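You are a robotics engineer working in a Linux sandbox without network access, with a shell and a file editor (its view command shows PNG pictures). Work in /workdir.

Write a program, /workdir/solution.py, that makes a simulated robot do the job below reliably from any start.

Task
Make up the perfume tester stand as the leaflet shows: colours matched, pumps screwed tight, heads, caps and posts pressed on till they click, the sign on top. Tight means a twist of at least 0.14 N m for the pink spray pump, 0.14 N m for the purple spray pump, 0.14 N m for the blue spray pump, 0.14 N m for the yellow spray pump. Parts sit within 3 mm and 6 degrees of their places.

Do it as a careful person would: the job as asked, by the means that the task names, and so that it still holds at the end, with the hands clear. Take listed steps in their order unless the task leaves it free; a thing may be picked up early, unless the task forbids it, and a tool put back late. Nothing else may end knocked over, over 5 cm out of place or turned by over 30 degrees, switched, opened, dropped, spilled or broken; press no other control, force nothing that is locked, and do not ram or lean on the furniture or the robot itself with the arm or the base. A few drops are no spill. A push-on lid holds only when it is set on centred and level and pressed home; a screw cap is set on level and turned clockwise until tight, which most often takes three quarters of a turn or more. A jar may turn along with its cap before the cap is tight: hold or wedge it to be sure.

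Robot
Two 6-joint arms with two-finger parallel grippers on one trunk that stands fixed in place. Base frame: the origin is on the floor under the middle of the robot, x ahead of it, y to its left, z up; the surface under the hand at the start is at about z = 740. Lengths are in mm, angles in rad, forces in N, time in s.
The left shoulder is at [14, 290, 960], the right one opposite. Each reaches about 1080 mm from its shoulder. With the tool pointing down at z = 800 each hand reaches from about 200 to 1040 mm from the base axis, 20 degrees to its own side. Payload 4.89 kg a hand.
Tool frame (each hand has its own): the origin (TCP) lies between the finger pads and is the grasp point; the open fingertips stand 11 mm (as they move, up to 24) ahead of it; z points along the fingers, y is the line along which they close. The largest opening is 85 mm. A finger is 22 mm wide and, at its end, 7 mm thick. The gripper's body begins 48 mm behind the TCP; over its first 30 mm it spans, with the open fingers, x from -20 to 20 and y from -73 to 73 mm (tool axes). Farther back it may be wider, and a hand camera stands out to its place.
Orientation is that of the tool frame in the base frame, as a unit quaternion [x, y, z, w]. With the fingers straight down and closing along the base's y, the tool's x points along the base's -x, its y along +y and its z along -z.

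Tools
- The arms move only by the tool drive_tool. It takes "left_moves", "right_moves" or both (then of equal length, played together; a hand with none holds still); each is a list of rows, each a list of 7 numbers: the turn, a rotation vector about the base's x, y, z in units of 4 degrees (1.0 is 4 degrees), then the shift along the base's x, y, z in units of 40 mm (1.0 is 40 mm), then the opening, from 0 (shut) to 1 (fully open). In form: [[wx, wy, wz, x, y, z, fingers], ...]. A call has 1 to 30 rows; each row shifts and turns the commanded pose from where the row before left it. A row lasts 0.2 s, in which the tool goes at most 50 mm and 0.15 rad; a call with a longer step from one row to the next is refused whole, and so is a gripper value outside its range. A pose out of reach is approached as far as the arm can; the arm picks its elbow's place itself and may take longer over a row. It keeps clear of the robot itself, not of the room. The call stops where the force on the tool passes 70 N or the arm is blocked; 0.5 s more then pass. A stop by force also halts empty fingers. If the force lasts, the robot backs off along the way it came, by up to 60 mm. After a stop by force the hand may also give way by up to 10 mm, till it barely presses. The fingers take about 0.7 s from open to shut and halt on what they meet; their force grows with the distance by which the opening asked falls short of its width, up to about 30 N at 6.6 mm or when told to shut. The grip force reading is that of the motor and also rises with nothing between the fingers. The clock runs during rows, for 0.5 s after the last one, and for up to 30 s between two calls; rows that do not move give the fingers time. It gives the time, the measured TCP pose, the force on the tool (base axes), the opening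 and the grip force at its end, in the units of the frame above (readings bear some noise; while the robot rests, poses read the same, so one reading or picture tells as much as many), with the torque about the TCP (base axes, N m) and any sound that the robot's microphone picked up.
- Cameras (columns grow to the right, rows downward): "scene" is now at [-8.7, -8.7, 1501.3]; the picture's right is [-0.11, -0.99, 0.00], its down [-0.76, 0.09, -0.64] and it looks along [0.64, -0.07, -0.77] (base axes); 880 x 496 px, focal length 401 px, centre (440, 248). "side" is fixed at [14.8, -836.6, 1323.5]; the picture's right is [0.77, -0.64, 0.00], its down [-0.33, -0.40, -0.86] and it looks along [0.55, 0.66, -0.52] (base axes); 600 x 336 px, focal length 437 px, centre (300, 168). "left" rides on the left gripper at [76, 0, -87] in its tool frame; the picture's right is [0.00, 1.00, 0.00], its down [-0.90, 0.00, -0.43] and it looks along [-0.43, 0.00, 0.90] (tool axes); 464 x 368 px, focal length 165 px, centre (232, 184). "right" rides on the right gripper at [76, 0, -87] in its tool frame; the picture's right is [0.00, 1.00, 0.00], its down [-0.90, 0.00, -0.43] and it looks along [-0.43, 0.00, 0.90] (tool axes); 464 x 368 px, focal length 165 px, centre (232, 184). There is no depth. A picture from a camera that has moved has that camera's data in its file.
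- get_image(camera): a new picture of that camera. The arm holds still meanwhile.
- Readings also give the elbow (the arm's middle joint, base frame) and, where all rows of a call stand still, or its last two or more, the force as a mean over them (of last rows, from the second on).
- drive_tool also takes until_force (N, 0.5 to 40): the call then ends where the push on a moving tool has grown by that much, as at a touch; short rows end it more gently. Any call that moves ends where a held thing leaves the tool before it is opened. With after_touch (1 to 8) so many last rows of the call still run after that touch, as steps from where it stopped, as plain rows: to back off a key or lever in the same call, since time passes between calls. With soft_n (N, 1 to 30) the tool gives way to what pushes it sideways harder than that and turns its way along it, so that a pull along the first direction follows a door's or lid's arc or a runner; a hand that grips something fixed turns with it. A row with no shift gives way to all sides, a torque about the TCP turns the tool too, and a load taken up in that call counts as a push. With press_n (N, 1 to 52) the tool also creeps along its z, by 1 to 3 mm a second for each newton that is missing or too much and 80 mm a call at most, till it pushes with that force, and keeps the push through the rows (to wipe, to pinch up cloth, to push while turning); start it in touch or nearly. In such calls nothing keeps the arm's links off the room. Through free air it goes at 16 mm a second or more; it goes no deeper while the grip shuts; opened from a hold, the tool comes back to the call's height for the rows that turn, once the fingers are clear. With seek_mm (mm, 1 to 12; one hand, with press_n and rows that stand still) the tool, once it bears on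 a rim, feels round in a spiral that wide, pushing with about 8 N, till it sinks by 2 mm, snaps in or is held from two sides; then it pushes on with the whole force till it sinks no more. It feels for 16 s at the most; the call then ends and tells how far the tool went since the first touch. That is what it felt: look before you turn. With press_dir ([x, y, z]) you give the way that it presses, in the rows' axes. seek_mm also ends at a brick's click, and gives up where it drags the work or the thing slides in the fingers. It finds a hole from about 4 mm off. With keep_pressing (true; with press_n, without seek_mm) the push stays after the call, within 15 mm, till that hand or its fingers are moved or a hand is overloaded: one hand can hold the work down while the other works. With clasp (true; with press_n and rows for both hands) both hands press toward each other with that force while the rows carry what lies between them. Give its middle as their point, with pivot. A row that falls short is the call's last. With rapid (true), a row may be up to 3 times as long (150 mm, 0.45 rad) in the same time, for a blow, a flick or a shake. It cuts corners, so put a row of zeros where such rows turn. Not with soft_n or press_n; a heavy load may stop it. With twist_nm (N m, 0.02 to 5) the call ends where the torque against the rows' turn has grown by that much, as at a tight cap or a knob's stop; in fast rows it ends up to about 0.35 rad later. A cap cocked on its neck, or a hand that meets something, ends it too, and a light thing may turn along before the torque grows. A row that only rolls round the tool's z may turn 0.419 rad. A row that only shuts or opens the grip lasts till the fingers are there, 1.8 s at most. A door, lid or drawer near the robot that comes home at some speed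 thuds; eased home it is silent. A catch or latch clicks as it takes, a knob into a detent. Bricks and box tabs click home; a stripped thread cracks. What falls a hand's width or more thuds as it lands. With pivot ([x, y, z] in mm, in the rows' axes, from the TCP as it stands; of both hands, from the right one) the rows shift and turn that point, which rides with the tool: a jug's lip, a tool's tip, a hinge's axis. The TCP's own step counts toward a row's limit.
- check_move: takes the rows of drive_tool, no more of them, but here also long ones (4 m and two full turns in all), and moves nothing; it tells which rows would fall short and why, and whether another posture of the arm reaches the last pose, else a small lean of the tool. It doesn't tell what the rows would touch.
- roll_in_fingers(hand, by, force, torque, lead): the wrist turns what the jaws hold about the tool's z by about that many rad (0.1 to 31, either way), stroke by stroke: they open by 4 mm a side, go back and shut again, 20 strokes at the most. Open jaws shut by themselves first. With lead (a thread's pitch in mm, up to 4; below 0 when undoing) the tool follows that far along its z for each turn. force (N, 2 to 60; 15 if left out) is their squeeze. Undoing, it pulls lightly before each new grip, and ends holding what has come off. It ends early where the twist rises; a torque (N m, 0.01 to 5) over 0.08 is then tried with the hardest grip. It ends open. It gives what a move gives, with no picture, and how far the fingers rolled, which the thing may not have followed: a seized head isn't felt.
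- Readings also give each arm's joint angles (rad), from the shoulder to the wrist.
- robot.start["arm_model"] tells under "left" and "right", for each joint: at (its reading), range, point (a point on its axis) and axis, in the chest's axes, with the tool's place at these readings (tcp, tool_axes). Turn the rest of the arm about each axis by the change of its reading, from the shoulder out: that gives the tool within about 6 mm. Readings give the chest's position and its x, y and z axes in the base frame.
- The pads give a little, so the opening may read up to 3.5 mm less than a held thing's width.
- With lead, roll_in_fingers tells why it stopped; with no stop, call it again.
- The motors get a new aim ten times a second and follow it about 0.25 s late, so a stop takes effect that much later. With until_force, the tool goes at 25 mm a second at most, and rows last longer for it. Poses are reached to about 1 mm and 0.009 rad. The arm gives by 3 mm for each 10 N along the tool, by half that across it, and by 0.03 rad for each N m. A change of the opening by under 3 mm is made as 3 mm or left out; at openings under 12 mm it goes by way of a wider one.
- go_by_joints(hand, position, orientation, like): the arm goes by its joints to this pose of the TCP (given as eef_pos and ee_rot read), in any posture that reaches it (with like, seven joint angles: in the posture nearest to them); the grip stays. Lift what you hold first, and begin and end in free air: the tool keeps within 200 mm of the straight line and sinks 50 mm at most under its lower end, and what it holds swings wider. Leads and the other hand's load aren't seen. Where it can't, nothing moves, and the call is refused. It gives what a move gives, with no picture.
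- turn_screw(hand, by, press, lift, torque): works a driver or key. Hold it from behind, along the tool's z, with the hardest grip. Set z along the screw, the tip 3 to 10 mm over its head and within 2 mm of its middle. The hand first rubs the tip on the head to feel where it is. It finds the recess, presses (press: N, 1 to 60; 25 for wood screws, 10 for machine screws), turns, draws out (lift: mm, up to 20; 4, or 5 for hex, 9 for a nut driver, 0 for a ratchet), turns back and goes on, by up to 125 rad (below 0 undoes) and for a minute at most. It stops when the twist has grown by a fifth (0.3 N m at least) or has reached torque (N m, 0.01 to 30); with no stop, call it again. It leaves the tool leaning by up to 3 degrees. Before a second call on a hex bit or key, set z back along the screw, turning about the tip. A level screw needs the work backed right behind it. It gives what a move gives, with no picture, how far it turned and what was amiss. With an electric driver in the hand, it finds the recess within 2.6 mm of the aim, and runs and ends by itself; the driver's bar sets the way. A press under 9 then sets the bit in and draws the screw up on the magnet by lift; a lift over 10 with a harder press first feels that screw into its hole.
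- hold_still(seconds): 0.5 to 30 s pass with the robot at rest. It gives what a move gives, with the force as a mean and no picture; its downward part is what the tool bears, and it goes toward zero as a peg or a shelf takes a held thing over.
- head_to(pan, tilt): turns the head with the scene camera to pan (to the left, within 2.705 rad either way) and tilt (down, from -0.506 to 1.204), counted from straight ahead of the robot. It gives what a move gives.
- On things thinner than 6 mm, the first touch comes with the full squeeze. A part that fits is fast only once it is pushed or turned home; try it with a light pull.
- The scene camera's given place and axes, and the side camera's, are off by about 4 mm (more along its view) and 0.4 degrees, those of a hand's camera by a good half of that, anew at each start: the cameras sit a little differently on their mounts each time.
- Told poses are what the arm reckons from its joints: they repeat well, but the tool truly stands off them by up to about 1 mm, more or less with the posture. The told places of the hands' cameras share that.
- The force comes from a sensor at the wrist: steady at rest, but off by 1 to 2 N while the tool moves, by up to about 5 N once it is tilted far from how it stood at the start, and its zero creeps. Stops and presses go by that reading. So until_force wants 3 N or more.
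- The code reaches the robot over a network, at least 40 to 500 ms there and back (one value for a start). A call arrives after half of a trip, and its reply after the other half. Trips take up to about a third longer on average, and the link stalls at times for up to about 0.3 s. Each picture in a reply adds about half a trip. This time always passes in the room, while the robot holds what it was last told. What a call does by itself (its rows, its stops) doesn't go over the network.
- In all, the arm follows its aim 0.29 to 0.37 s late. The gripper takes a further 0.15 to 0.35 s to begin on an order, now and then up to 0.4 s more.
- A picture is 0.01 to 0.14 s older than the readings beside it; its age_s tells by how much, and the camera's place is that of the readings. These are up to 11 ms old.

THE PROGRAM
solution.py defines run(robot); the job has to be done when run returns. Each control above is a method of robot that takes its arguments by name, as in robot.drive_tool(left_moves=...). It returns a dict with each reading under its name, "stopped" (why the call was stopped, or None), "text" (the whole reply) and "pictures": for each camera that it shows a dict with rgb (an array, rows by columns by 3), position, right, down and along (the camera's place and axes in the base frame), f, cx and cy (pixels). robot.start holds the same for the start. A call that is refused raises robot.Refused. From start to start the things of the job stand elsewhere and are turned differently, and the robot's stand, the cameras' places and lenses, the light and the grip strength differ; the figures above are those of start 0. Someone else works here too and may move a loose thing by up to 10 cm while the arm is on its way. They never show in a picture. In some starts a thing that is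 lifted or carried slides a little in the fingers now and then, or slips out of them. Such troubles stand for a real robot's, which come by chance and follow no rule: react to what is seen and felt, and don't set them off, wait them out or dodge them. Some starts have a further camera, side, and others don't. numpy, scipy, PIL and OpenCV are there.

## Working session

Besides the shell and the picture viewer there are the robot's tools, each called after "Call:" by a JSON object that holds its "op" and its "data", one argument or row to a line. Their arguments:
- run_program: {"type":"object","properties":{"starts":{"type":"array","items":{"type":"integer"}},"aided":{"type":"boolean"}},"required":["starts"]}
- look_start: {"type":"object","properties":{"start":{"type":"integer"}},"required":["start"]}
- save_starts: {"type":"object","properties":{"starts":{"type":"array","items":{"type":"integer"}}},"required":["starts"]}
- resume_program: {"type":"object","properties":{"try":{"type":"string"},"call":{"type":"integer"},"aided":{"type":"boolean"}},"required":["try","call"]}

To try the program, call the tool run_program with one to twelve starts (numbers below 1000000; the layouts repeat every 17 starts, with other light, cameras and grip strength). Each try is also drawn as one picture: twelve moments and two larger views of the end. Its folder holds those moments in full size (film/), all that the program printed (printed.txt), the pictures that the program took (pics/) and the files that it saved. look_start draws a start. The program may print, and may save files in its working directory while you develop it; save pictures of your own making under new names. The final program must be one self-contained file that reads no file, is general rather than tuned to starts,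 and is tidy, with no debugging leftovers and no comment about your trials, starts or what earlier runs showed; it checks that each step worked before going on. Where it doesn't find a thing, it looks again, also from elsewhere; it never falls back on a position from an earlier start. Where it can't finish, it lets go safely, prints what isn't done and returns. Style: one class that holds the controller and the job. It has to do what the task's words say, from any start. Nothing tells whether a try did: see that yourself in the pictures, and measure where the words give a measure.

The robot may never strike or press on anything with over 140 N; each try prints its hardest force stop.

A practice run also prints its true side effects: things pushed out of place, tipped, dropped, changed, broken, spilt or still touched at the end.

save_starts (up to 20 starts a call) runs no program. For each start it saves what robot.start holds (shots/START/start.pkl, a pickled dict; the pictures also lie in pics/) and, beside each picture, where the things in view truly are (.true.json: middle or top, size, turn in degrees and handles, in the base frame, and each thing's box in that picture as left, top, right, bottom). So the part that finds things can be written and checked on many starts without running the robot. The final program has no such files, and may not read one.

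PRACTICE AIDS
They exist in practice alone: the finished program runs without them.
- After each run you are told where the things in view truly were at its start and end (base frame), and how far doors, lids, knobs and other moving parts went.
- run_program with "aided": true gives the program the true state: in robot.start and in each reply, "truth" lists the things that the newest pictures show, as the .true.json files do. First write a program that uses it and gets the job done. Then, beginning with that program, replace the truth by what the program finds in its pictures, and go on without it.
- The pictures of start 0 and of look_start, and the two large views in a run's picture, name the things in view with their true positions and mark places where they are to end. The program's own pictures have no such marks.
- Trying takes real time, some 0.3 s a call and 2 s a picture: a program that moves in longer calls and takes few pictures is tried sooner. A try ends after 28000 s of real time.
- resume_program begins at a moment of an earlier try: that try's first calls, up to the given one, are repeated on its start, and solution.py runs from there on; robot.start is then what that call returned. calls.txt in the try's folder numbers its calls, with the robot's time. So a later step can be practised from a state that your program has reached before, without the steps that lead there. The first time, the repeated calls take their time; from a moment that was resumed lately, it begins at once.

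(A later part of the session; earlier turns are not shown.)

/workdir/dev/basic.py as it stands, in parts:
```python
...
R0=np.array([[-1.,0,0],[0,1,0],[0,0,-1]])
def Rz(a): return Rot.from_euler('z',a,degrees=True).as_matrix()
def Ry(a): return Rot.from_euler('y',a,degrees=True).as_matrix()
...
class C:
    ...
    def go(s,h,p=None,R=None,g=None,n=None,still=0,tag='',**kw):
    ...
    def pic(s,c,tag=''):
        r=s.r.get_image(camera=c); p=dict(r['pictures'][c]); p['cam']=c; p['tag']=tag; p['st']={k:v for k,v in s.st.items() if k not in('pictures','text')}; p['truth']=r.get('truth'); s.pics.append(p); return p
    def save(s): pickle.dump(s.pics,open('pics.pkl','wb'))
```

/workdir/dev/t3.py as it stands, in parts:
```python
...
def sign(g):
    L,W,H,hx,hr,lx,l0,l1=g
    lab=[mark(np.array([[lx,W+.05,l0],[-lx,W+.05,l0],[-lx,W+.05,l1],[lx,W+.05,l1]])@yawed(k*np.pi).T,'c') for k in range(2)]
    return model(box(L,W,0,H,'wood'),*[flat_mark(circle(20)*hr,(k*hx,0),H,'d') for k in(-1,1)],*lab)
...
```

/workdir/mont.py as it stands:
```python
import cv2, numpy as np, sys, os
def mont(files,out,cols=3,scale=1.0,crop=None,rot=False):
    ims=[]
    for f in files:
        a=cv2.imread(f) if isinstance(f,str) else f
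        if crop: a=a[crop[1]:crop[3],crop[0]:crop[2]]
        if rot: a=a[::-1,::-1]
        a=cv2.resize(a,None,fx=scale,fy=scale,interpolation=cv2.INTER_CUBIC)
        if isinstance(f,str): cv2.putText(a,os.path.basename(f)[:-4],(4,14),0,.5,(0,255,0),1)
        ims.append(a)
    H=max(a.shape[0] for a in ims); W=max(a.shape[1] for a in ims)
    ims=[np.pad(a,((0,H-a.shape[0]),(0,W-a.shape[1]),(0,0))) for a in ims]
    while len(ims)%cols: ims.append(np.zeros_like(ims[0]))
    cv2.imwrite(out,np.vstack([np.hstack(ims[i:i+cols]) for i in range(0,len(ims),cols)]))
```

View /workdir/view/a.png

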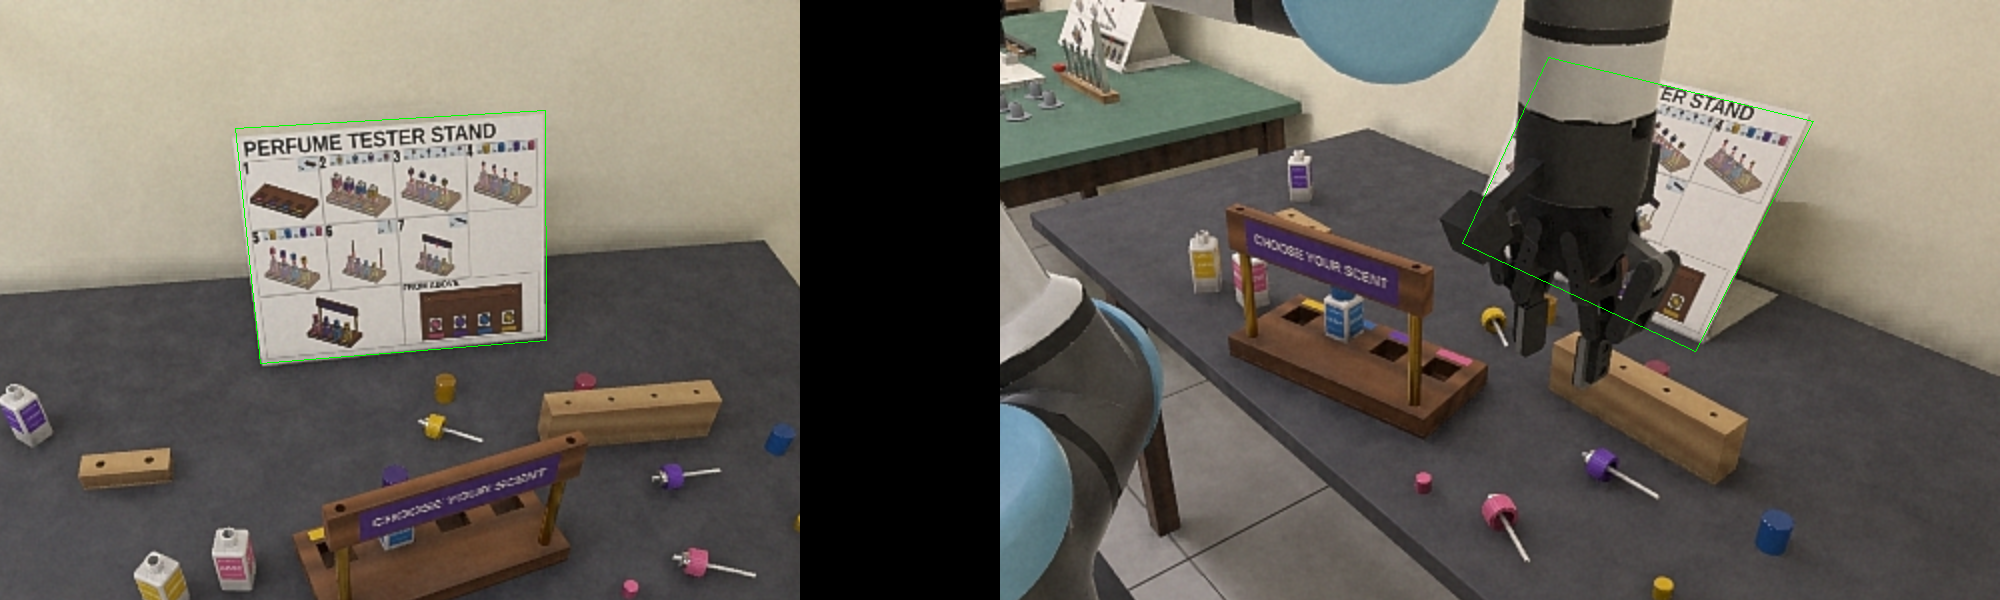

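```bash
mkdir -p /workdir/src; cd /workdir/src; cat > a_geometry.py <<'E'
"""Makes up the perfume tester stand: bottles, pumps, heads, caps, posts and sign.

Things are found by matching solid models against the colours in several pictures and are then
measured by their edges from close by. Every grasp is chosen for reach and room, and every step is
checked by touch, sound and sight. Lengths are in mm; poses are 4x4 matrices in the base frame.
"""
import itertools
from types import SimpleNamespace as Record

import cv2
import numpy as np
from numpy.linalg import inv, norm
from scipy.spatial import ConvexHull, cKDTree
from scipy.spatial.transform import Rotation

TABLE = 740.0
UP = np.array([0.0, 0.0, 1.0])
HANDS = {"left": 1, "right": -1}
COLOURS = ("pink", "purple", "blue", "yellow")


# ---------------------------------------------------------------- poses

def pose(place=(0, 0, 0), turn=(0, 0, 0)):
    """The pose, or stack of poses, with this place and rotation vector."""
    place, turn = np.broadcast_arrays(np.asarray(place, float), np.asarray(turn, float))
    out = np.zeros(place.shape[:-1] + (4, 4))
    out[..., :3, :3] = Rotation.from_rotvec(np.array(turn).reshape(-1, 3)).as_matrix().reshape(*place.shape, 3)
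    out[..., :3, 3], out[..., 3, 3] = place, 1
    return out


def spun(angle):
    return pose(turn=np.multiply.outer(angle, UP))


def spins(count):
    return spun(np.arange(count) * 2 * np.pi / count)


def pitched(degrees):
    return pose(turn=(0, np.radians(degrees), 0))


def nudged(frame, shift=(0, 0, 0), turn=(0, 0, 0)):
    """The pose shifted, and turned about its own origin, both in base axes."""
    out = pose(turn=turn) @ frame
    out[..., :3, 3] = frame[..., :3, 3] + shift
    return out


def at_height(frame, z):
    return nudged(frame, UP * (z - frame[2, 3]))


def step_between(start, end):
    return end[:3, 3] - start[:3, 3], Rotation.from_matrix(end[:3, :3] @ start[:3, :3].T).as_rotvec()


def placed(frame, points):
    return points @ np.swapaxes(frame[..., :3, :3], -1, -2) + frame[..., None, :3, 3]


def unit(vectors):
    return vectors / np.maximum(norm(vectors, axis=-1, keepdims=True), 1e-9)


def ramp(value, low, high):
    return np.clip((value - low) / (high - low), 0, 1)


DOWN = pitched(180)


# ---------------------------------------------------------------- solid models

def circle(count=32):
    angle = np.arange(count) * 2 * np.pi / count
    return np.c_[np.cos(angle), np.sin(angle)] * 1.003


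def rectangle(half_x, half_y, corner=0):
    signs = np.array([[1, 1], [-1, 1], [-1, -1], [1, -1]], float)
    if not corner:
        return signs * (half_x, half_y)
    angle = (np.linspace(0, np.pi / 2, 5) + np.arange(4)[:, None] * np.pi / 2).ravel()
    return np.repeat(signs * (half_x - corner, half_y - corner), 5, 0) + corner * np.c_[np.cos(angle), np.sin(angle)]


def solid(outline, levels, stuff=None, frame=np.eye(4)):
    """A convex body: the outline, scaled at each (height, scale). Its edges come in short bits."""
    rings = placed(frame, np.array([np.c_[outline * scale, np.full(len(outline), z)] for z, scale in levels]))
    after = np.roll(rings, -1, 1)
    sides = unit(np.cross(after[:-1] - rings[:-1], rings[1:] - rings[:-1]))
    lid = np.broadcast_to(frame[:3, 2], (1, len(outline), 3))
    faces = np.vstack([-lid, sides, lid])

    def rows(*parts):
        return np.vstack([part.reshape(-1, 3) for part in parts])

    start, run = rows(rings, rings[:-1]), rows(after - rings, rings[1:] - rings[:-1])
    count = np.ceil(norm(run, axis=1) / 2.5 + 0.1).astype(int)
    edge = np.repeat(np.arange(len(start)), count)
    along = (np.arange(len(edge)) - (np.cumsum(count) - count)[edge] + 0.5) / count[edge]
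    bits = np.stack([start[edge] + along[:, None] * run[edge], (run / count[:, None])[edge],
                     rows(faces[:-1], np.roll(sides, 1, 1))[edge], rows(faces[1:], sides)[edge]], 1)
    normals = rows(sides, lid[:, 0], -lid[:, 0])
    offsets = (normals * rows(rings[:-1], rings[-1, 0], rings[0, 0])).sum(1)
    return Record(corners=rows(rings), edges=bits, normals=normals, offsets=offsets, stuff=stuff)


def rod(radius, bottom, top, stuff=None, at=(0, 0)):
    return solid(circle() * radius, [(bottom, 1), (top, 1)], stuff, pose((*at, 0)))


def box(half_x, half_y, bottom, top, stuff=None, at=(0, 0)):
    return solid(rectangle(half_x, half_y), [(bottom, 1), (top, 1)], stuff, pose((*at, 0)))


def label(half_height, half_width, centre, stuff, angle):
    """A thin upright sheet that faces along x, spun about z by the angle."""
    return solid(rectangle(half_height, half_width), [(0, 1), (0.2, 1)], stuff, spun(angle) @ pose(centre) @ pitched(90))


def scatter(body, count):
    """Evenly spread points on a body, their normals and the body's area; count is a function of the area."""
    hull = ConvexHull(body.corners)
    a, b, c = body.corners[hull.simplices.T]
    areas = np.cumsum(norm(np.cross(b - a, c - a), axis=1)) / 2
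    index = np.arange(int(count(areas[-1]))) + 0.5
    face = np.searchsorted(areas, index / len(index) * areas[-1])
    u, v = np.sqrt(index * 0.7548777 % 1)[:, None], (index * 0.5698403 % 1)[:, None]
    return (1 - u) * a[face] + u * ((1 - v) * b[face] + v * c[face]), hull.equations[face, :3], areas[-1]


def within(points, bodies):
    return np.any([(points @ body.normals.T < body.offsets).all(1) for body in bodies], 0)


def model(*bodies):
    """A thing's shape: its bodies and edges, a skin of points, and fewer points that carry its colours."""
    skin = [scatter(body, lambda area: min(area / 10, 25 * area ** 0.45))[0] for body in bodies]
    samples = []
    for body in bodies:
        points, normals, area = scatter(body, lambda area: 10 + 0.8 * area ** 0.5)
        shown = ~within(points + 0.1 * normals, bodies) & bool(body.stuff)
        samples += [(point, normal * area ** 0.75 / len(points), body.stuff)
                    for point, normal in zip(points[shown], normals[shown])]
    edges = np.vstack([body.edges for body in bodies])
    return Record(bodies=bodies, edges=edges, skin=np.vstack(skin + [edges[::2, 0]]),
                  corners=np.vstack([body.corners for body in bodies]),
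                  points=np.array([s[0] for s in samples]), facing=np.array([s[1] for s in samples]),
                  stuffs=np.array([s[2] for s in samples]))


POCKETS = [(x, -24) for x in (-105, -35, 35, 105)]
TAGS = [(x, -55.5) for x, _ in POCKETS]
POST_HOLES = [(-120, 48), (120, 48)]
BLOCK_HOLES = [(-30, 0), (30, 0)]
RACK_HOLES = [(x, 0) for x in (-84, -28, 28, 84)]


def shape_of(kind, colour):
    if kind == "leaflet":
        return model(solid(rectangle(2, 211), [(0, 1), (315, 1)], "white", pitched(32)))
    if kind == "stand":
        return model(box(145, 66, 0, 30, "wood"), *[box(18.75, 18.75, 29.9, 30.15, None, at) for at in POCKETS],
                     *[box(22.2, 6.7, 30, 30.4, "tag", at) for at in TAGS],
                     *[rod(5.2, 29.9, 30.15, None, at) for at in POST_HOLES])
    if kind == "rack":
        return model(box(110, 20, 0, 64, "pale"))
    if kind == "block":
        return model(box(55, 18, 0, 25, "pale"))
    if kind == "sign":
        return model(box(135, 9, 0, 50, "wood"), *[rod(4.5, 49.9, 50.15, None, (x, 0)) for x, _ in POST_HOLES],
                     *[label(21, 105, (9, 0, 25), "purple", angle) for angle in (np.pi / 2, -np.pi / 2)])
    if kind == "post":
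        return model(rod(4.6, -20, 0, "brass"), rod(7, 0, 115, "brass"), rod(3.6, 115, 139, "brass"))
    if kind == "bottle":
        levels = [(0, 0.78), (1.2, 0.93), (4, 1), (68, 1), (70.8, 0.93), (72, 0.78)]
        return model(solid(rectangle(18, 18, 4.2), levels, "white"), rod(8.7, 72, 85, "white"), rod(6.3, 84.9, 85.15),
                     *[label(19.6, 13.8, (18, 0, 45.6), colour, k * np.pi / 2) for k in range(4)])
    if kind == "pump":
        return model(rod(2.05, -55, 0, "white"), rod(14.7, 0, 20, colour), rod(11, 20, 29), rod(3, 29, 35))
    radius, height = {"head": (7.9, 16), "cap": (13.7, 32)}[kind]
    return model(solid(circle(), [(0, radius), (height - 0.8, radius), (height, radius - 0.8)], colour))


def fingertip(opening):
    """How far the fingertips stand ahead of the TCP."""
    return min(24, np.sqrt(57.15 ** 2 - (opening / 2 - 4.9) ** 2) - 32)


def gripper(opening):
    half, tip = opening / 2, fingertip(opening)
    pad = [(half, tip - 38), (half + 7, tip - 38), (half + 7, tip), (half, tip)]
    back = [(half + 7, tip - 40), (half + 22, tip - 40), (half + 13, tip - 6), (half + 7, tip - 6)]
    link = [(half, tip - 50), (min(half, 12), -72), (40, -96), (75, -96), (75, -66), (half + 36, tip - 42),
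            (half + 14, tip - 26), (half, tip - 38)]
    bodies = [box(20, 40, -100, -60), rod(40, -200, -90), box(14, 22, -124, -82, None, (-42, 0)),
              box(36, 24, -126, -83, None, (66, 0))]
    for side in (0, np.pi):
        upright = spun(side) @ np.array([[0, 0, 1, 0], [1, 0, 0, 0], [0, 1, 0, 0], [0, 0, 0, 1.0]])
        for outline, width in ((pad, 11), (back, 12), (link, 20)):
            outline = np.array(outline)[ConvexHull(outline).vertices]
            bodies.append(solid(outline, [(-width, 1), (width, 1)], None, upright))
    return model(*bodies)


# ---------------------------------------------------------------- arm

def arm_chain(arm, angles):
    """Tool poses for rows of joint angles, and a point and the direction of each joint's axis."""
    frame, points, axes = arm.chest, [], []
    for point, axis, angle in zip(arm.points, arm.axes, (angles - arm.zero).T):
        frame = frame @ pose(point, np.outer(angle, axis))
        points.append(frame[:, :3, 3])
        axes.append(frame[:, :3, :3] @ axis)
        frame = frame @ pose(-point)
    return frame @ arm.tool, np.stack(points, 1), np.stack(axes, 1)


def arm_angles(arm, tools):
    """Joint angles for tool poses, in the posture of the start, and whether they keep off the limits."""
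    angles = np.tile(arm.zero, (len(tools), 1))
    for _ in range(40):
        now, points, axes = arm_chain(arm, angles)
        error = np.c_[(tools - now)[:, :3, 3] / 300, (tools - now)[:, :3, 2]]
        slope = np.dstack([np.cross(axes, now[:, None, :3, 3] - points) / 300, np.cross(axes, now[:, None, :3, 2])])
        step = np.linalg.solve(slope @ slope.transpose(0, 2, 1) + 1e-3 * np.eye(6), slope @ error[..., None])[..., 0]
        angles = np.clip(angles + step / np.maximum(abs(step).max(1, keepdims=True) / 0.4, 1), *arm.limits.T)
        if abs(step).max() < 1e-5:
            break
    roll = np.arctan2((np.cross(now[:, :3, 0], tools[:, :3, 0]) * axes[:, 5]).sum(1),
                      (now[:, :3, 0] * tools[:, :3, 0]).sum(1))
    angles[:, 5] = (angles[:, 5] + roll + np.pi) % (2 * np.pi) - np.pi
    spare = np.minimum(angles - arm.limits[:, 0], arm.limits[:, 1] - angles)
    return angles, (norm(error, axis=1) < 3e-3) & (spare > (0.1, 0.1, 0.3, 0.1, 0.1, 0.1)).all(1)
E
cat > /workdir/solution.py <<'E'
import sys; sys.path[:0]=['/workdir/dev','/workdir/src']
from basic import *
from a_geometry import *
def run(robot):
    c=C(robot)
    try: job(c)
    finally: c.save(); print('\n'*3000)
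def job(c):
    for h,s in HANDS.items():
        p=c.pose(h)[0]; c.go(h,[p[0],p[1],max(p[2],1040)]); c.go(h,[330,600*s,1080],Rz(30*s)@R0)
    c.pic('scene','scene')
    st=[t for t in c.pics[-1]['truth'] if 'stand' in t['name']][0]['centre']
    for h,s in HANDS.items():
        ys=(400,80) if s>0 else (-560,-250)
        for x,y in ((500,0),(680,0),(860,0),(860,1),(680,1),(500,1)):
            c.go(h,[x,ys[y],990],R0,still=1); c.pic(h,'survey')
        az=np.degrees(np.arctan2(st[1]-420*s,st[0]-60))+s*12
        for yaw,tilt in ((-135,0),(-45,0),(-45,35),(45,35),(45,0),(135,0)):
            R=Rz(az+yaw)@Ry(tilt)@R0
            p=np.array([st[0],st[1],950.]); 
            if tilt: p=p-Rz(az+yaw)@np.array([-80.,0,0])
            else: p=p+Rz(az+yaw)@np.array([20.,0,0])
            c.go(h,p,R,still=1); c.pic(h,'cal')
        c.go(h,[st[0],st[1],1040],Rz(az)@R0); c.go(h,[330,600*s,1080],Rz(30*s)@R0)
    r=c.r.get_image(camera='left'); print([k for k in r])
E
cd /workdir; python - <<'E'
import sys,pickle,time; sys.path.insert(0,'src')
from a_geometry import *
np.set_printoptions(precision=3,suppress=True,linewidth=200)
for k in 'leaflet stand rack block sign post bottle pump head cap'.split():
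    t=time.time(); m=shape_of(k,'pink'); print(k,len(m.edges),len(m.skin),len(m.points),round(time.time()-t,3))
t=time.time(); g=gripper(40); print(len(g.skin),time.time()-t)
s=pickle.load(open('shots/0/start.pkl','rb'))
def arm_of(s,h):
    m=s['arm_model'][h]; j=np.flatnonzero(norm(m['axis'],axis=1)>.5)
    def fr(p,ax): T=pose(p); T[:3,:3]=Rotation.from_matrix(np.transpose(ax)).as_matrix(); return T
    return Record(chest=fr(s['chest position'],s['chest axes']),tool=fr(m['tcp'],m['tool_axes']),points=np.array(m['point'])[j],axes=unit(np.array(m['axis'])[j]),zero=np.array(m['at'])[j],limits=np.array(m['range'])[j])
P=pickle.load(open('runs/005_start0/pics.pkl','rb'))
for h in HANDS:
    a=arm_of(s,h); Q=[p['st'] for p in P if p['cam']==h]
    T=np.array([pose(q[h+'_eef_pos'],Rotation.from_quat(q[h+'_ee_rot']).as_rotvec()) for q in Q])
    t=time.time(); ang,ok=arm_angles(a,T); print(time.time()-t,ok.all(),abs(ang-np.array([np.delete(q[h+'_joint angles'],2) for q in Q])).max(0))
E
```

```text
leaflet 1192 7567 427 0.003
stand 1852 7075 325 0.009
rack 528 3544 190 0.002
block 284 1664 108 0.001
sign 1568 7252 204 0.005
post 2304 1822 124 0.007
bottle 1848 3126 181 0.01
pump 1568 1331 81 0.006
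head 352 292 37 0.004
cap 640 709 59 0.003
13614 0.011011123657226562
0.0025534629821777344 True [0.002 0.002 0.002 0.003 0.002 0.003]
0.0032854080200195312 True [0.001 0.004 0.006 0.003 0.002 0.002]
```

Call:
{"op": "run_program", "data": {
  "starts": [1,2,3,6,7,10,14,16],
  "aided": true
}}

```text
start 1: the program ran to its end; ended at 99 s after 58 calls; force stops 0; side effects: none; picture: runs/007_start1/film.png
truly, at the start (base frame, mm): tester stand middle [621.0, 43.0, 755.0], turned -89.0 degrees; pink perfume bottle middle [746.0, 244.0, 782.0], turned -89.0 degrees; purple perfume bottle middle [475.0, 251.0, 782.0], turned -101.0 degrees; blue perfume bottle middle [557.0, 466.0, 782.0], turned 142.0 degrees; yellow perfume bottle middle [680.0, 490.0, 782.0], turned 73.0 degrees; scent sign middle [760.0, 26.0, 765.0], turned 99.0 degrees; pink spray pump middle [481.0, -172.0, 755.0], turned -32.0 degrees; pink spray head middle [650.0, -191.0, 748.0], turned 75.0 degrees; pink dust cap middle [868.0, -293.0, 756.0], turned 19.0 degrees; purple spray pump middle [711.0, -294.0, 793.0], turned 105.0 degrees; purple spray head middle [494.0, 26.0, 748.0], turned 146.0 degrees; purple dust cap middle [470.0, -299.0, 756.0], turned 163.0 degrees; blue spray pump middle [547.0, -483.0, 755.0], turned -9.0 degrees; blue spray head middle [519.0, -52.0, 748.0], turned -45.0 degrees; blue dust cap middle [587.0, -272.0, 756.0], turned 22.0 degrees; yellow spray pump middle [628.0, -353.0, 755.0], turned -79.0 degrees
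truly, at the end (base frame, mm): tester stand middle [621.0, 43.0, 755.0], turned -89.0 degrees; pink perfume bottle middle [746.0, 244.0, 782.0], turned -89.0 degrees; purple perfume bottle middle [475.0, 251.0, 782.0], turned -101.0 degrees; blue perfume bottle middle [557.0, 466.0, 782.0], turned 142.0 degrees; yellow perfume bottle middle [680.0, 490.0, 782.0], turned 73.0 degrees; scent sign middle [760.0, 26.0, 765.0], turned 99.0 degrees; pink spray pump middle [481.0, -172.0, 755.0], turned -32.0 degrees; pink spray head middle [650.0, -191.0, 748.0], turned 75.0 degrees; pink dust cap middle [868.0, -293.0, 756.0], turned 19.0 degrees; purple spray pump middle [711.0, -294.0, 793.0], turned 105.0 degrees; purple spray head middle [494.0, 26.0, 748.0], turned 146.0 degrees; purple dust cap middle [470.0, -299.0, 756.0], turned 163.0 degrees; blue spray pump middle [547.0, -483.0, 755.0], turned -9.0 degrees; blue spray head middle [519.0, -52.0, 748.0], turned -45.0 degrees; blue dust cap middle [587.0, -272.0, 756.0], turned 22.0 degrees; yellow spray pump middle [628.0, -353.0, 755.0], turned -79.0 degrees

start 2: the program ran to its end; ended at 98 s after 58 calls; force stops 0; side effects: none; picture: runs/007_start2/film.png
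truly, at the start (base frame, mm): tester stand middle [662.0, -50.0, 755.0], turned -90.0 degrees; pink perfume bottle middle [830.0, 130.0, 782.0], turned 81.0 degrees; purple perfume bottle middle [541.0, 197.0, 782.0], turned 79.0 degrees; blue perfume bottle middle [554.0, 118.0, 782.0], turned 37.0 degrees; yellow perfume bottle middle [651.0, 182.0, 782.0], turned 45.0 degrees; scent sign middle [836.0, -51.0, 765.0], turned 127.0 degrees; pink spray pump middle [555.0, -52.0, 754.0], turned -10.0 degrees; pink spray head middle [574.0, -398.0, 748.0], turned -43.0 degrees; pink dust cap middle [542.0, -261.0, 756.0], turned 40.0 degrees; purple spray pump middle [783.0, -225.0, 755.0], turned -45.0 degrees; purple spray head middle [913.0, -276.0, 748.0], turned -179.0 degrees; purple dust cap middle [675.0, -367.0, 756.0], turned -83.0 degrees; blue spray pump middle [539.0, 18.0, 754.0], turned 160.0 degrees; blue spray head middle [608.0, -328.0, 748.0], turned -95.0 degrees; blue dust cap middle [564.0, -489.0, 756.0], turned -98.0 degrees; yellow spray pump middle [676.0, -271.0, 755.0], turned -62.0 degrees
truly, at the end (base frame, mm): tester stand middle [662.0, -50.0, 755.0], turned -90.0 degrees; pink perfume bottle middle [830.0, 130.0, 782.0], turned 81.0 degrees; purple perfume bottle middle [541.0, 197.0, 782.0], turned 79.0 degrees; blue perfume bottle middle [554.0, 118.0, 782.0], turned 37.0 degrees; yellow perfume bottle middle [651.0, 182.0, 782.0], turned 45.0 degrees; scent sign middle [836.0, -51.0, 765.0], turned 127.0 degrees; pink spray pump middle [555.0, -52.0, 754.0], turned -10.0 degrees; pink spray head middle [574.0, -398.0, 748.0], turned -43.0 degrees; pink dust cap middle [542.0, -261.0, 756.0], turned 40.0 degrees; purple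 spray pump middle [783.0, -225.0, 755.0], turned -45.0 degrees; purple spray head middle [913.0, -276.0, 748.0], turned -179.0 degrees; purple dust cap middle [675.0, -367.0, 756.0], turned -83.0 degrees; blue spray pump middle [539.0, 18.0, 754.0], turned 160.0 degrees; blue spray head middle [608.0, -328.0, 748.0], turned -95.0 degrees; blue dust cap middle [564.0, -489.0, 756.0], turned -98.0 degrees; yellow spray pump middle [676.0, -271.0, 755.0], turned -62.0 degrees

start 3: the program ran to its end; ended at 100 s after 58 calls; force stops 0; side effects: none; picture: runs/007_start3/film.png
truly, at the start (base frame, mm): tester stand middle [661.0, -83.0, 755.0], turned -90.0 degrees; pink perfume bottle middle [948.0, 255.0, 782.0], turned 93.0 degrees; purple perfume bottle middle [578.0, 305.0, 782.0], turned 80.0 degrees; blue perfume bottle middle [550.0, 126.0, 782.0], turned -92.0 degrees; yellow perfume bottle middle [795.0, 360.0, 782.0], turned 124.0 degrees; scent sign middle [847.0, -46.0, 765.0], turned -112.0 degrees; pink spray pump middle [788.0, -580.0, 755.0], turned -69.0 degrees; pink spray head middle [571.0, -491.0, 748.0], turned 90.0 degrees; pink dust cap middle [534.0, -11.0, 756.0], turned -152.0 degrees; purple spray pump middle [699.0, -463.0, 755.0], turned -152.0 degrees; purple spray head middle [594.0, -607.0, 748.0], turned -178.0 degrees; purple dust cap middle [855.0, -428.0, 756.0], turned -174.0 degrees; blue spray pump middle [530.0, -195.0, 755.0], turned -133.0 degrees; blue spray head middle [831.0, -360.0, 748.0], turned 42.0 degrees; blue dust cap middle [697.0, -377.0, 756.0], turned -54.0 degrees; yellow spray pump middle [625.0, -284.0, 755.0], turned -54.0 degrees
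truly, at the end (base frame, mm): tester stand middle [661.0, -83.0, 755.0], turned -90.0 degrees; pink perfume bottle middle [948.0, 255.0, 782.0], turned 93.0 degrees; purple perfume bottle middle [578.0, 305.0, 782.0], turned 80.0 degrees; blue perfume bottle middle [550.0, 126.0, 782.0], turned -92.0 degrees; yellow perfume bottle middle [795.0, 360.0, 782.0], turned 124.0 degrees; scent sign middle [847.0, -46.0, 765.0], turned -112.0 degrees; pink spray pump middle [788.0, -580.0, 755.0], turned -69.0 degrees; pink spray head middle [571.0, -491.0, 748.0], turned 90.0 degrees; pink dust cap middle [534.0, -11.0, 756.0], turned -152.0 degrees; purple spray pump middle [699.0, -463.0, 755.0], turned -152.0 degrees; purple spray head middle [594.0, -607.0, 748.0], turned -178.0 degrees; purple dust cap middle [855.0, -428.0, 756.0], turned -174.0 degrees; blue spray pump middle [530.0, -195.0, 755.0], turned -133.0 degrees; blue dust cap middle [697.0, -377.0, 756.0], turned -54.0 degrees; yellow spray pump middle [625.0, -284.0, 755.0], turned -54.0 degrees; yellow spray head middle [789.0, -228.0, 748.0], turned -93.0 degrees

start 6: the program ran to its end; ended at 102 s after 58 calls; force stops 0; side effects: none; picture: runs/007_start6/film.png
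truly, at the start (base frame, mm): tester stand middle [706.0, -164.0, 755.0], turned -78.0 degrees; pink perfume bottle middle [616.0, 310.0, 782.0], turned -113.0 degrees; purple perfume bottle middle [704.0, 90.0, 782.0], turned 18.0 degrees; blue perfume bottle middle [575.0, -118.0, 782.0], turned -74.0 degrees; yellow perfume bottle middle [534.0, 80.0, 782.0], turned -51.0 degrees; scent sign middle [879.0, 27.0, 765.0], turned -84.0 degrees; pink spray pump middle [556.0, -301.0, 755.0], turned -78.0 degrees; pink spray head middle [600.0, -397.0, 748.0], turned -51.0 degrees; pink dust cap middle [852.0, -220.0, 756.0], turned 40.0 degrees; purple spray pump middle [500.0, -612.0, 755.0], turned -81.0 degrees; purple spray head middle [835.0, -321.0, 748.0], turned -44.0 degrees; purple dust cap middle [830.0, -566.0, 756.0], turned 125.0 degrees; blue spray pump middle [910.0, -581.0, 755.0], turned 148.0 degrees; blue spray head middle [708.0, -583.0, 748.0], turned -179.0 degrees; blue dust cap middle [501.0, -161.0, 756.0], turned -139.0 degrees; yellow spray pump middle [528.0, -411.0, 755.0], turned 34.0 degrees
truly, at the end (base frame, mm): tester stand middle [706.0, -164.0, 755.0], turned -78.0 degrees; pink perfume bottle middle [616.0, 310.0, 782.0], turned -113.0 degrees; purple perfume bottle middle [704.0, 90.0, 782.0], turned 18.0 degrees; blue perfume bottle middle [575.0, -118.0, 782.0], turned -74.0 degrees; yellow perfume bottle middle [534.0, 80.0, 782.0], turned -51.0 degrees; scent sign middle [879.0, 27.0, 765.0], turned -84.0 degrees; pink spray pump middle [556.0, -301.0, 755.0], turned -78.0 degrees; pink spray head middle [600.0, -397.0, 748.0], turned -51.0 degrees; pink dust cap middle [852.0, -220.0, 756.0], turned 40.0 degrees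; purple spray pump middle [500.0, -612.0, 755.0], turned -81.0 degrees; purple spray head middle [835.0, -321.0, 748.0], turned -44.0 degrees; purple dust cap middle [830.0, -566.0, 756.0], turned 125.0 degrees; blue spray pump middle [910.0, -581.0, 755.0], turned 148.0 degrees; blue spray head middle [708.0, -583.0, 748.0], turned -179.0 degrees; blue dust cap middle [501.0, -161.0, 756.0], turned -139.0 degrees; yellow spray pump middle [528.0, -411.0, 755.0], turned 34.0 degrees

start 7: the program ran to its end; ended at 99 s after 58 calls; force stops 0; side effects: none; picture: runs/007_start7/film.png
truly, at the start (base frame, mm): tester stand middle [538.0, -38.0, 755.0], turned -87.0 degrees; pink perfume bottle middle [517.0, 324.0, 782.0], turned 91.0 degrees; purple perfume bottle middle [479.0, 158.0, 782.0], turned -66.0 degrees; blue perfume bottle middle [675.0, 2.0, 782.0], turned -144.0 degrees; yellow perfume bottle middle [455.0, 222.0, 782.0], turned 109.0 degrees; scent sign middle [735.0, 198.0, 765.0], turned -88.0 degrees; pink spray pump middle [783.0, -390.0, 755.0], turned 134.0 degrees; pink spray head middle [393.0, -111.0, 748.0], turned 146.0 degrees; pink dust cap middle [472.0, -440.0, 756.0], turned -53.0 degrees; purple spray pump middle [590.0, -589.0, 755.0], turned 6.0 degrees; purple spray head middle [581.0, -366.0, 748.0], turned -58.0 degrees; purple dust cap middle [586.0, -228.0, 756.0], turned -13.0 degrees; blue spray pump middle [482.0, -251.0, 755.0], turned 48.0 degrees; blue spray head middle [586.0, -441.0, 748.0], turned -91.0 degrees; blue dust cap middle [733.0, -103.0, 756.0], turned -28.0 degrees; yellow spray pump middle [760.0, -259.0, 755.0], turned -136.0 degrees
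truly, at the end (base frame, mm): tester stand middle [538.0, -38.0, 755.0], turned -87.0 degrees; pink perfume bottle middle [517.0, 324.0, 782.0], turned 91.0 degrees; purple perfume bottle middle [479.0, 158.0, 782.0], turned -66.0 degrees; blue perfume bottle middle [675.0, 2.0, 782.0], turned -144.0 degrees; yellow perfume bottle middle [455.0, 222.0, 782.0], turned 109.0 degrees; scent sign middle [735.0, 198.0, 765.0], turned -88.0 degrees; pink spray pump middle [783.0, -390.0, 755.0], turned 134.0 degrees; pink spray head middle [393.0, -111.0, 748.0], turned 146.0 degrees; pink dust cap middle [472.0, -440.0, 756.0], turned -53.0 degrees; purple spray pump middle [590.0, -589.0, 755.0], turned 6.0 degrees; purple spray head middle [581.0, -366.0, 748.0], turned -58.0 degrees; purple dust cap middle [586.0, -228.0, 756.0], turned -13.0 degrees; blue spray pump middle [482.0, -251.0, 755.0], turned 48.0 degrees; blue spray head middle [586.0, -441.0, 748.0], turned -91.0 degrees; blue dust cap middle [733.0, -103.0, 756.0], turned -28.0 degrees; yellow spray pump middle [760.0, -259.0, 755.0], turned -136.0 degrees

start 10: the program ran to its end; ended at 123 s after 58 calls; force stops 0; side effects: none; picture: runs/007_start10/film.png
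truly, at the start (base frame, mm): tester stand middle [509.0, -46.0, 755.0], turned 84.0 degrees; pink perfume bottle middle [676.0, 136.0, 782.0], turned 78.0 degrees; purple perfume bottle middle [514.0, 153.0, 782.0], turned 145.0 degrees; blue perfume bottle middle [388.0, -204.0, 782.0], turned -158.0 degrees; yellow perfume bottle middle [516.0, 412.0, 782.0], turned 89.0 degrees; scent sign middle [746.0, -21.0, 765.0], turned -59.0 degrees; pink spray pump middle [561.0, -291.0, 755.0], turned -59.0 degrees; pink spray head middle [528.0, -415.0, 748.0], turned 46.0 degrees; pink dust cap middle [595.0, -455.0, 756.0], turned -13.0 degrees; purple spray pump middle [455.0, -346.0, 755.0], turned 114.0 degrees; purple spray head middle [760.0, -196.0, 748.0], turned -75.0 degrees; purple dust cap middle [437.0, -487.0, 756.0], turned -154.0 degrees; blue spray pump middle [756.0, -251.0, 755.0], turned -176.0 degrees; blue spray head middle [867.0, -443.0, 748.0], turned 163.0 degrees; blue dust cap middle [675.0, -202.0, 756.0], turned -10.0 degrees; yellow spray pump middle [575.0, -572.0, 755.0], turned 140.0 degrees
truly, at the end (base frame, mm): tester stand middle [509.0, -46.0, 755.0], turned 84.0 degrees; pink perfume bottle middle [676.0, 136.0, 782.0], turned 78.0 degrees; purple perfume bottle middle [514.0, 153.0, 782.0], turned 145.0 degrees; blue perfume bottle middle [388.0, -204.0, 782.0], turned -158.0 degrees; yellow perfume bottle middle [516.0, 412.0, 782.0], turned 89.0 degrees; scent sign middle [746.0, -21.0, 765.0], turned -59.0 degrees; pink spray pump middle [561.0, -291.0, 755.0], turned -59.0 degrees; pink spray head middle [528.0, -415.0, 748.0], turned 46.0 degrees; pink dust cap middle [595.0, -455.0, 756.0], turned -13.0 degrees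; purple spray pump middle [455.0, -346.0, 755.0], turned 114.0 degrees; purple spray head middle [760.0, -196.0, 748.0], turned -75.0 degrees; purple dust cap middle [437.0, -487.0, 756.0], turned -154.0 degrees; blue spray pump middle [756.0, -251.0, 755.0], turned -176.0 degrees; blue spray head middle [867.0, -443.0, 748.0], turned 163.0 degrees; blue dust cap middle [675.0, -202.0, 756.0], turned -10.0 degrees; yellow spray pump middle [575.0, -572.0, 755.0], turned 140.0 degrees

start 14: the program ran to its end; ended at 85 s after 58 calls; force stops 0; side effects: none; picture: runs/007_start14/film.png
truly, at the start (base frame, mm): tester stand middle [615.0, -104.0, 755.0], turned -5.0 degrees; pink perfume bottle middle [592.0, 135.0, 782.0], turned -112.0 degrees; purple perfume bottle middle [624.0, 243.0, 782.0], turned 1.0 degrees; blue perfume bottle middle [790.0, 60.0, 782.0], turned 82.0 degrees; yellow perfume bottle middle [514.0, 33.0, 782.0], turned 140.0 degrees; scent sign middle [850.0, 65.0, 765.0], turned 87.0 degrees; pink spray pump middle [849.0, -238.0, 755.0], turned -82.0 degrees; pink spray head middle [565.0, -228.0, 748.0], turned 12.0 degrees; pink dust cap middle [703.0, -238.0, 756.0], turned 96.0 degrees; purple spray pump middle [794.0, -142.0, 755.0], turned 58.0 degrees; purple spray head middle [678.0, -397.0, 748.0], turned 146.0 degrees; purple dust cap middle [895.0, -455.0, 756.0], turned -119.0 degrees; blue spray pump middle [527.0, -386.0, 755.0], turned -48.0 degrees; blue spray head middle [946.0, -340.0, 748.0], turned 37.0 degrees; blue dust cap middle [651.0, -247.0, 756.0], turned -66.0 degrees; yellow spray pump middle [543.0, -487.0, 755.0], turned 18.0 degrees
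truly, at the end (base frame, mm): tester stand middle [615.0, -104.0, 755.0], turned -5.0 degrees; pink perfume bottle middle [592.0, 135.0, 782.0], turned -112.0 degrees; purple perfume bottle middle [624.0, 243.0, 782.0], turned 1.0 degrees; blue perfume bottle middle [790.0, 60.0, 782.0], turned 82.0 degrees; yellow perfume bottle middle [514.0, 33.0, 782.0], turned 140.0 degrees; scent sign middle [850.0, 65.0, 765.0], turned 87.0 degrees; pink spray pump middle [849.0, -238.0, 755.0], turned -82.0 degrees; pink spray head middle [565.0, -228.0, 748.0], turned 12.0 degrees; pink dust cap middle [703.0, -238.0, 756.0], turned 96.0 degrees; purple spray pump middle [794.0, -142.0, 755.0], turned 58.0 degrees; purple spray head middle [678.0, -397.0, 748.0], turned 146.0 degrees; purple dust cap middle [895.0, -455.0, 756.0], turned -119.0 degrees; blue spray pump middle [527.0, -386.0, 755.0], turned -48.0 degrees; blue spray head middle [946.0, -340.0, 748.0], turned 37.0 degrees; blue dust cap middle [651.0, -247.0, 756.0], turned -66.0 degrees; yellow spray pump middle [543.0, -487.0, 755.0], turned 18.0 degrees

start 16: the program ran to its end; ended at 83 s after 58 calls; force stops 0; side effects: none; picture: runs/007_start16/film.png
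truly, at the start (base frame, mm): tester stand middle [678.0, 11.0, 755.0], turned 176.0 degrees; pink perfume bottle middle [567.0, 391.0, 782.0], turned -90.0 degrees; purple perfume bottle middle [925.0, 137.0, 782.0], turned -112.0 degrees; blue perfume bottle middle [703.0, 500.0, 782.0], turned -144.0 degrees; yellow perfume bottle middle [640.0, 325.0, 782.0], turned -32.0 degrees; scent sign middle [872.0, -26.0, 765.0], turned 92.0 degrees; pink spray pump middle [927.0, -371.0, 755.0], turned 39.0 degrees; pink spray head middle [635.0, -424.0, 748.0], turned 137.0 degrees; pink dust cap middle [840.0, -460.0, 756.0], turned 152.0 degrees; purple spray pump middle [870.0, -252.0, 755.0], turned -77.0 degrees; purple spray head middle [626.0, -306.0, 748.0], turned -134.0 degrees; purple dust cap middle [925.0, -168.0, 756.0], turned -34.0 degrees; blue spray pump middle [666.0, -221.0, 755.0], turned -100.0 degrees; blue spray head middle [835.0, -506.0, 748.0], turned 133.0 degrees; blue dust cap middle [706.0, -316.0, 756.0], turned 84.0 degrees; yellow spray pump middle [594.0, -218.0, 755.0], turned -104.0 degrees
truly, at the end (base frame, mm): tester stand middle [678.0, 11.0, 755.0], turned 176.0 degrees; pink perfume bottle middle [567.0, 391.0, 782.0], turned -90.0 degrees; purple perfume bottle middle [925.0, 137.0, 782.0], turned -112.0 degrees; blue perfume bottle middle [703.0, 500.0, 782.0], turned -144.0 degrees; yellow perfume bottle middle [640.0, 325.0, 782.0], turned -32.0 degrees; scent sign middle [872.0, -26.0, 765.0], turned 92.0 degrees; pink spray pump middle [927.0, -371.0, 755.0], turned 39.0 degrees; pink spray head middle [635.0, -424.0, 748.0], turned 137.0 degrees; pink dust cap middle [840.0, -460.0, 756.0], turned 152.0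 degrees; purple spray head middle [626.0, -306.0, 748.0], turned -134.0 degrees; purple dust cap middle [925.0, -168.0, 756.0], turned -34.0 degrees; blue spray pump middle [666.0, -221.0, 755.0], turned -100.0 degrees; blue spray head middle [835.0, -506.0, 748.0], turned 133.0 degrees; blue dust cap middle [706.0, -316.0, 756.0], turned 84.0 degrees; yellow spray pump middle [594.0, -218.0, 755.0], turned -104.0 degrees; yellow spray head middle [764.0, -149.0, 748.0], turned 73.0 degrees
```

```bash
cd /workdir; grep -h -v '^go' runs/007_start1/printed.txt | grep -v '^$' | cut -c1-600; grep -h '^go' runs/007_start*/printed.txt | grep -v None | head; cat > /tmp/a.py <<'E'
import pickle,sys; sys.path.insert(0,'/workdir')
from mont import *
ims=[]
for s in (1,2,3,6,7,10,14,16):
    P=pickle.load(open(f'runs/007_start{s}/pics.pkl','rb'))
    ims+=[P[i]['rgb'][...,::-1] for i in (16,)]+[P[4]['rgb'][...,::-1]]
mont(ims,'view/a.png',4)
E
python /tmp/a.py
```

```text
['stopped', 'text', 'taken', 'truth', 'pictures']
```

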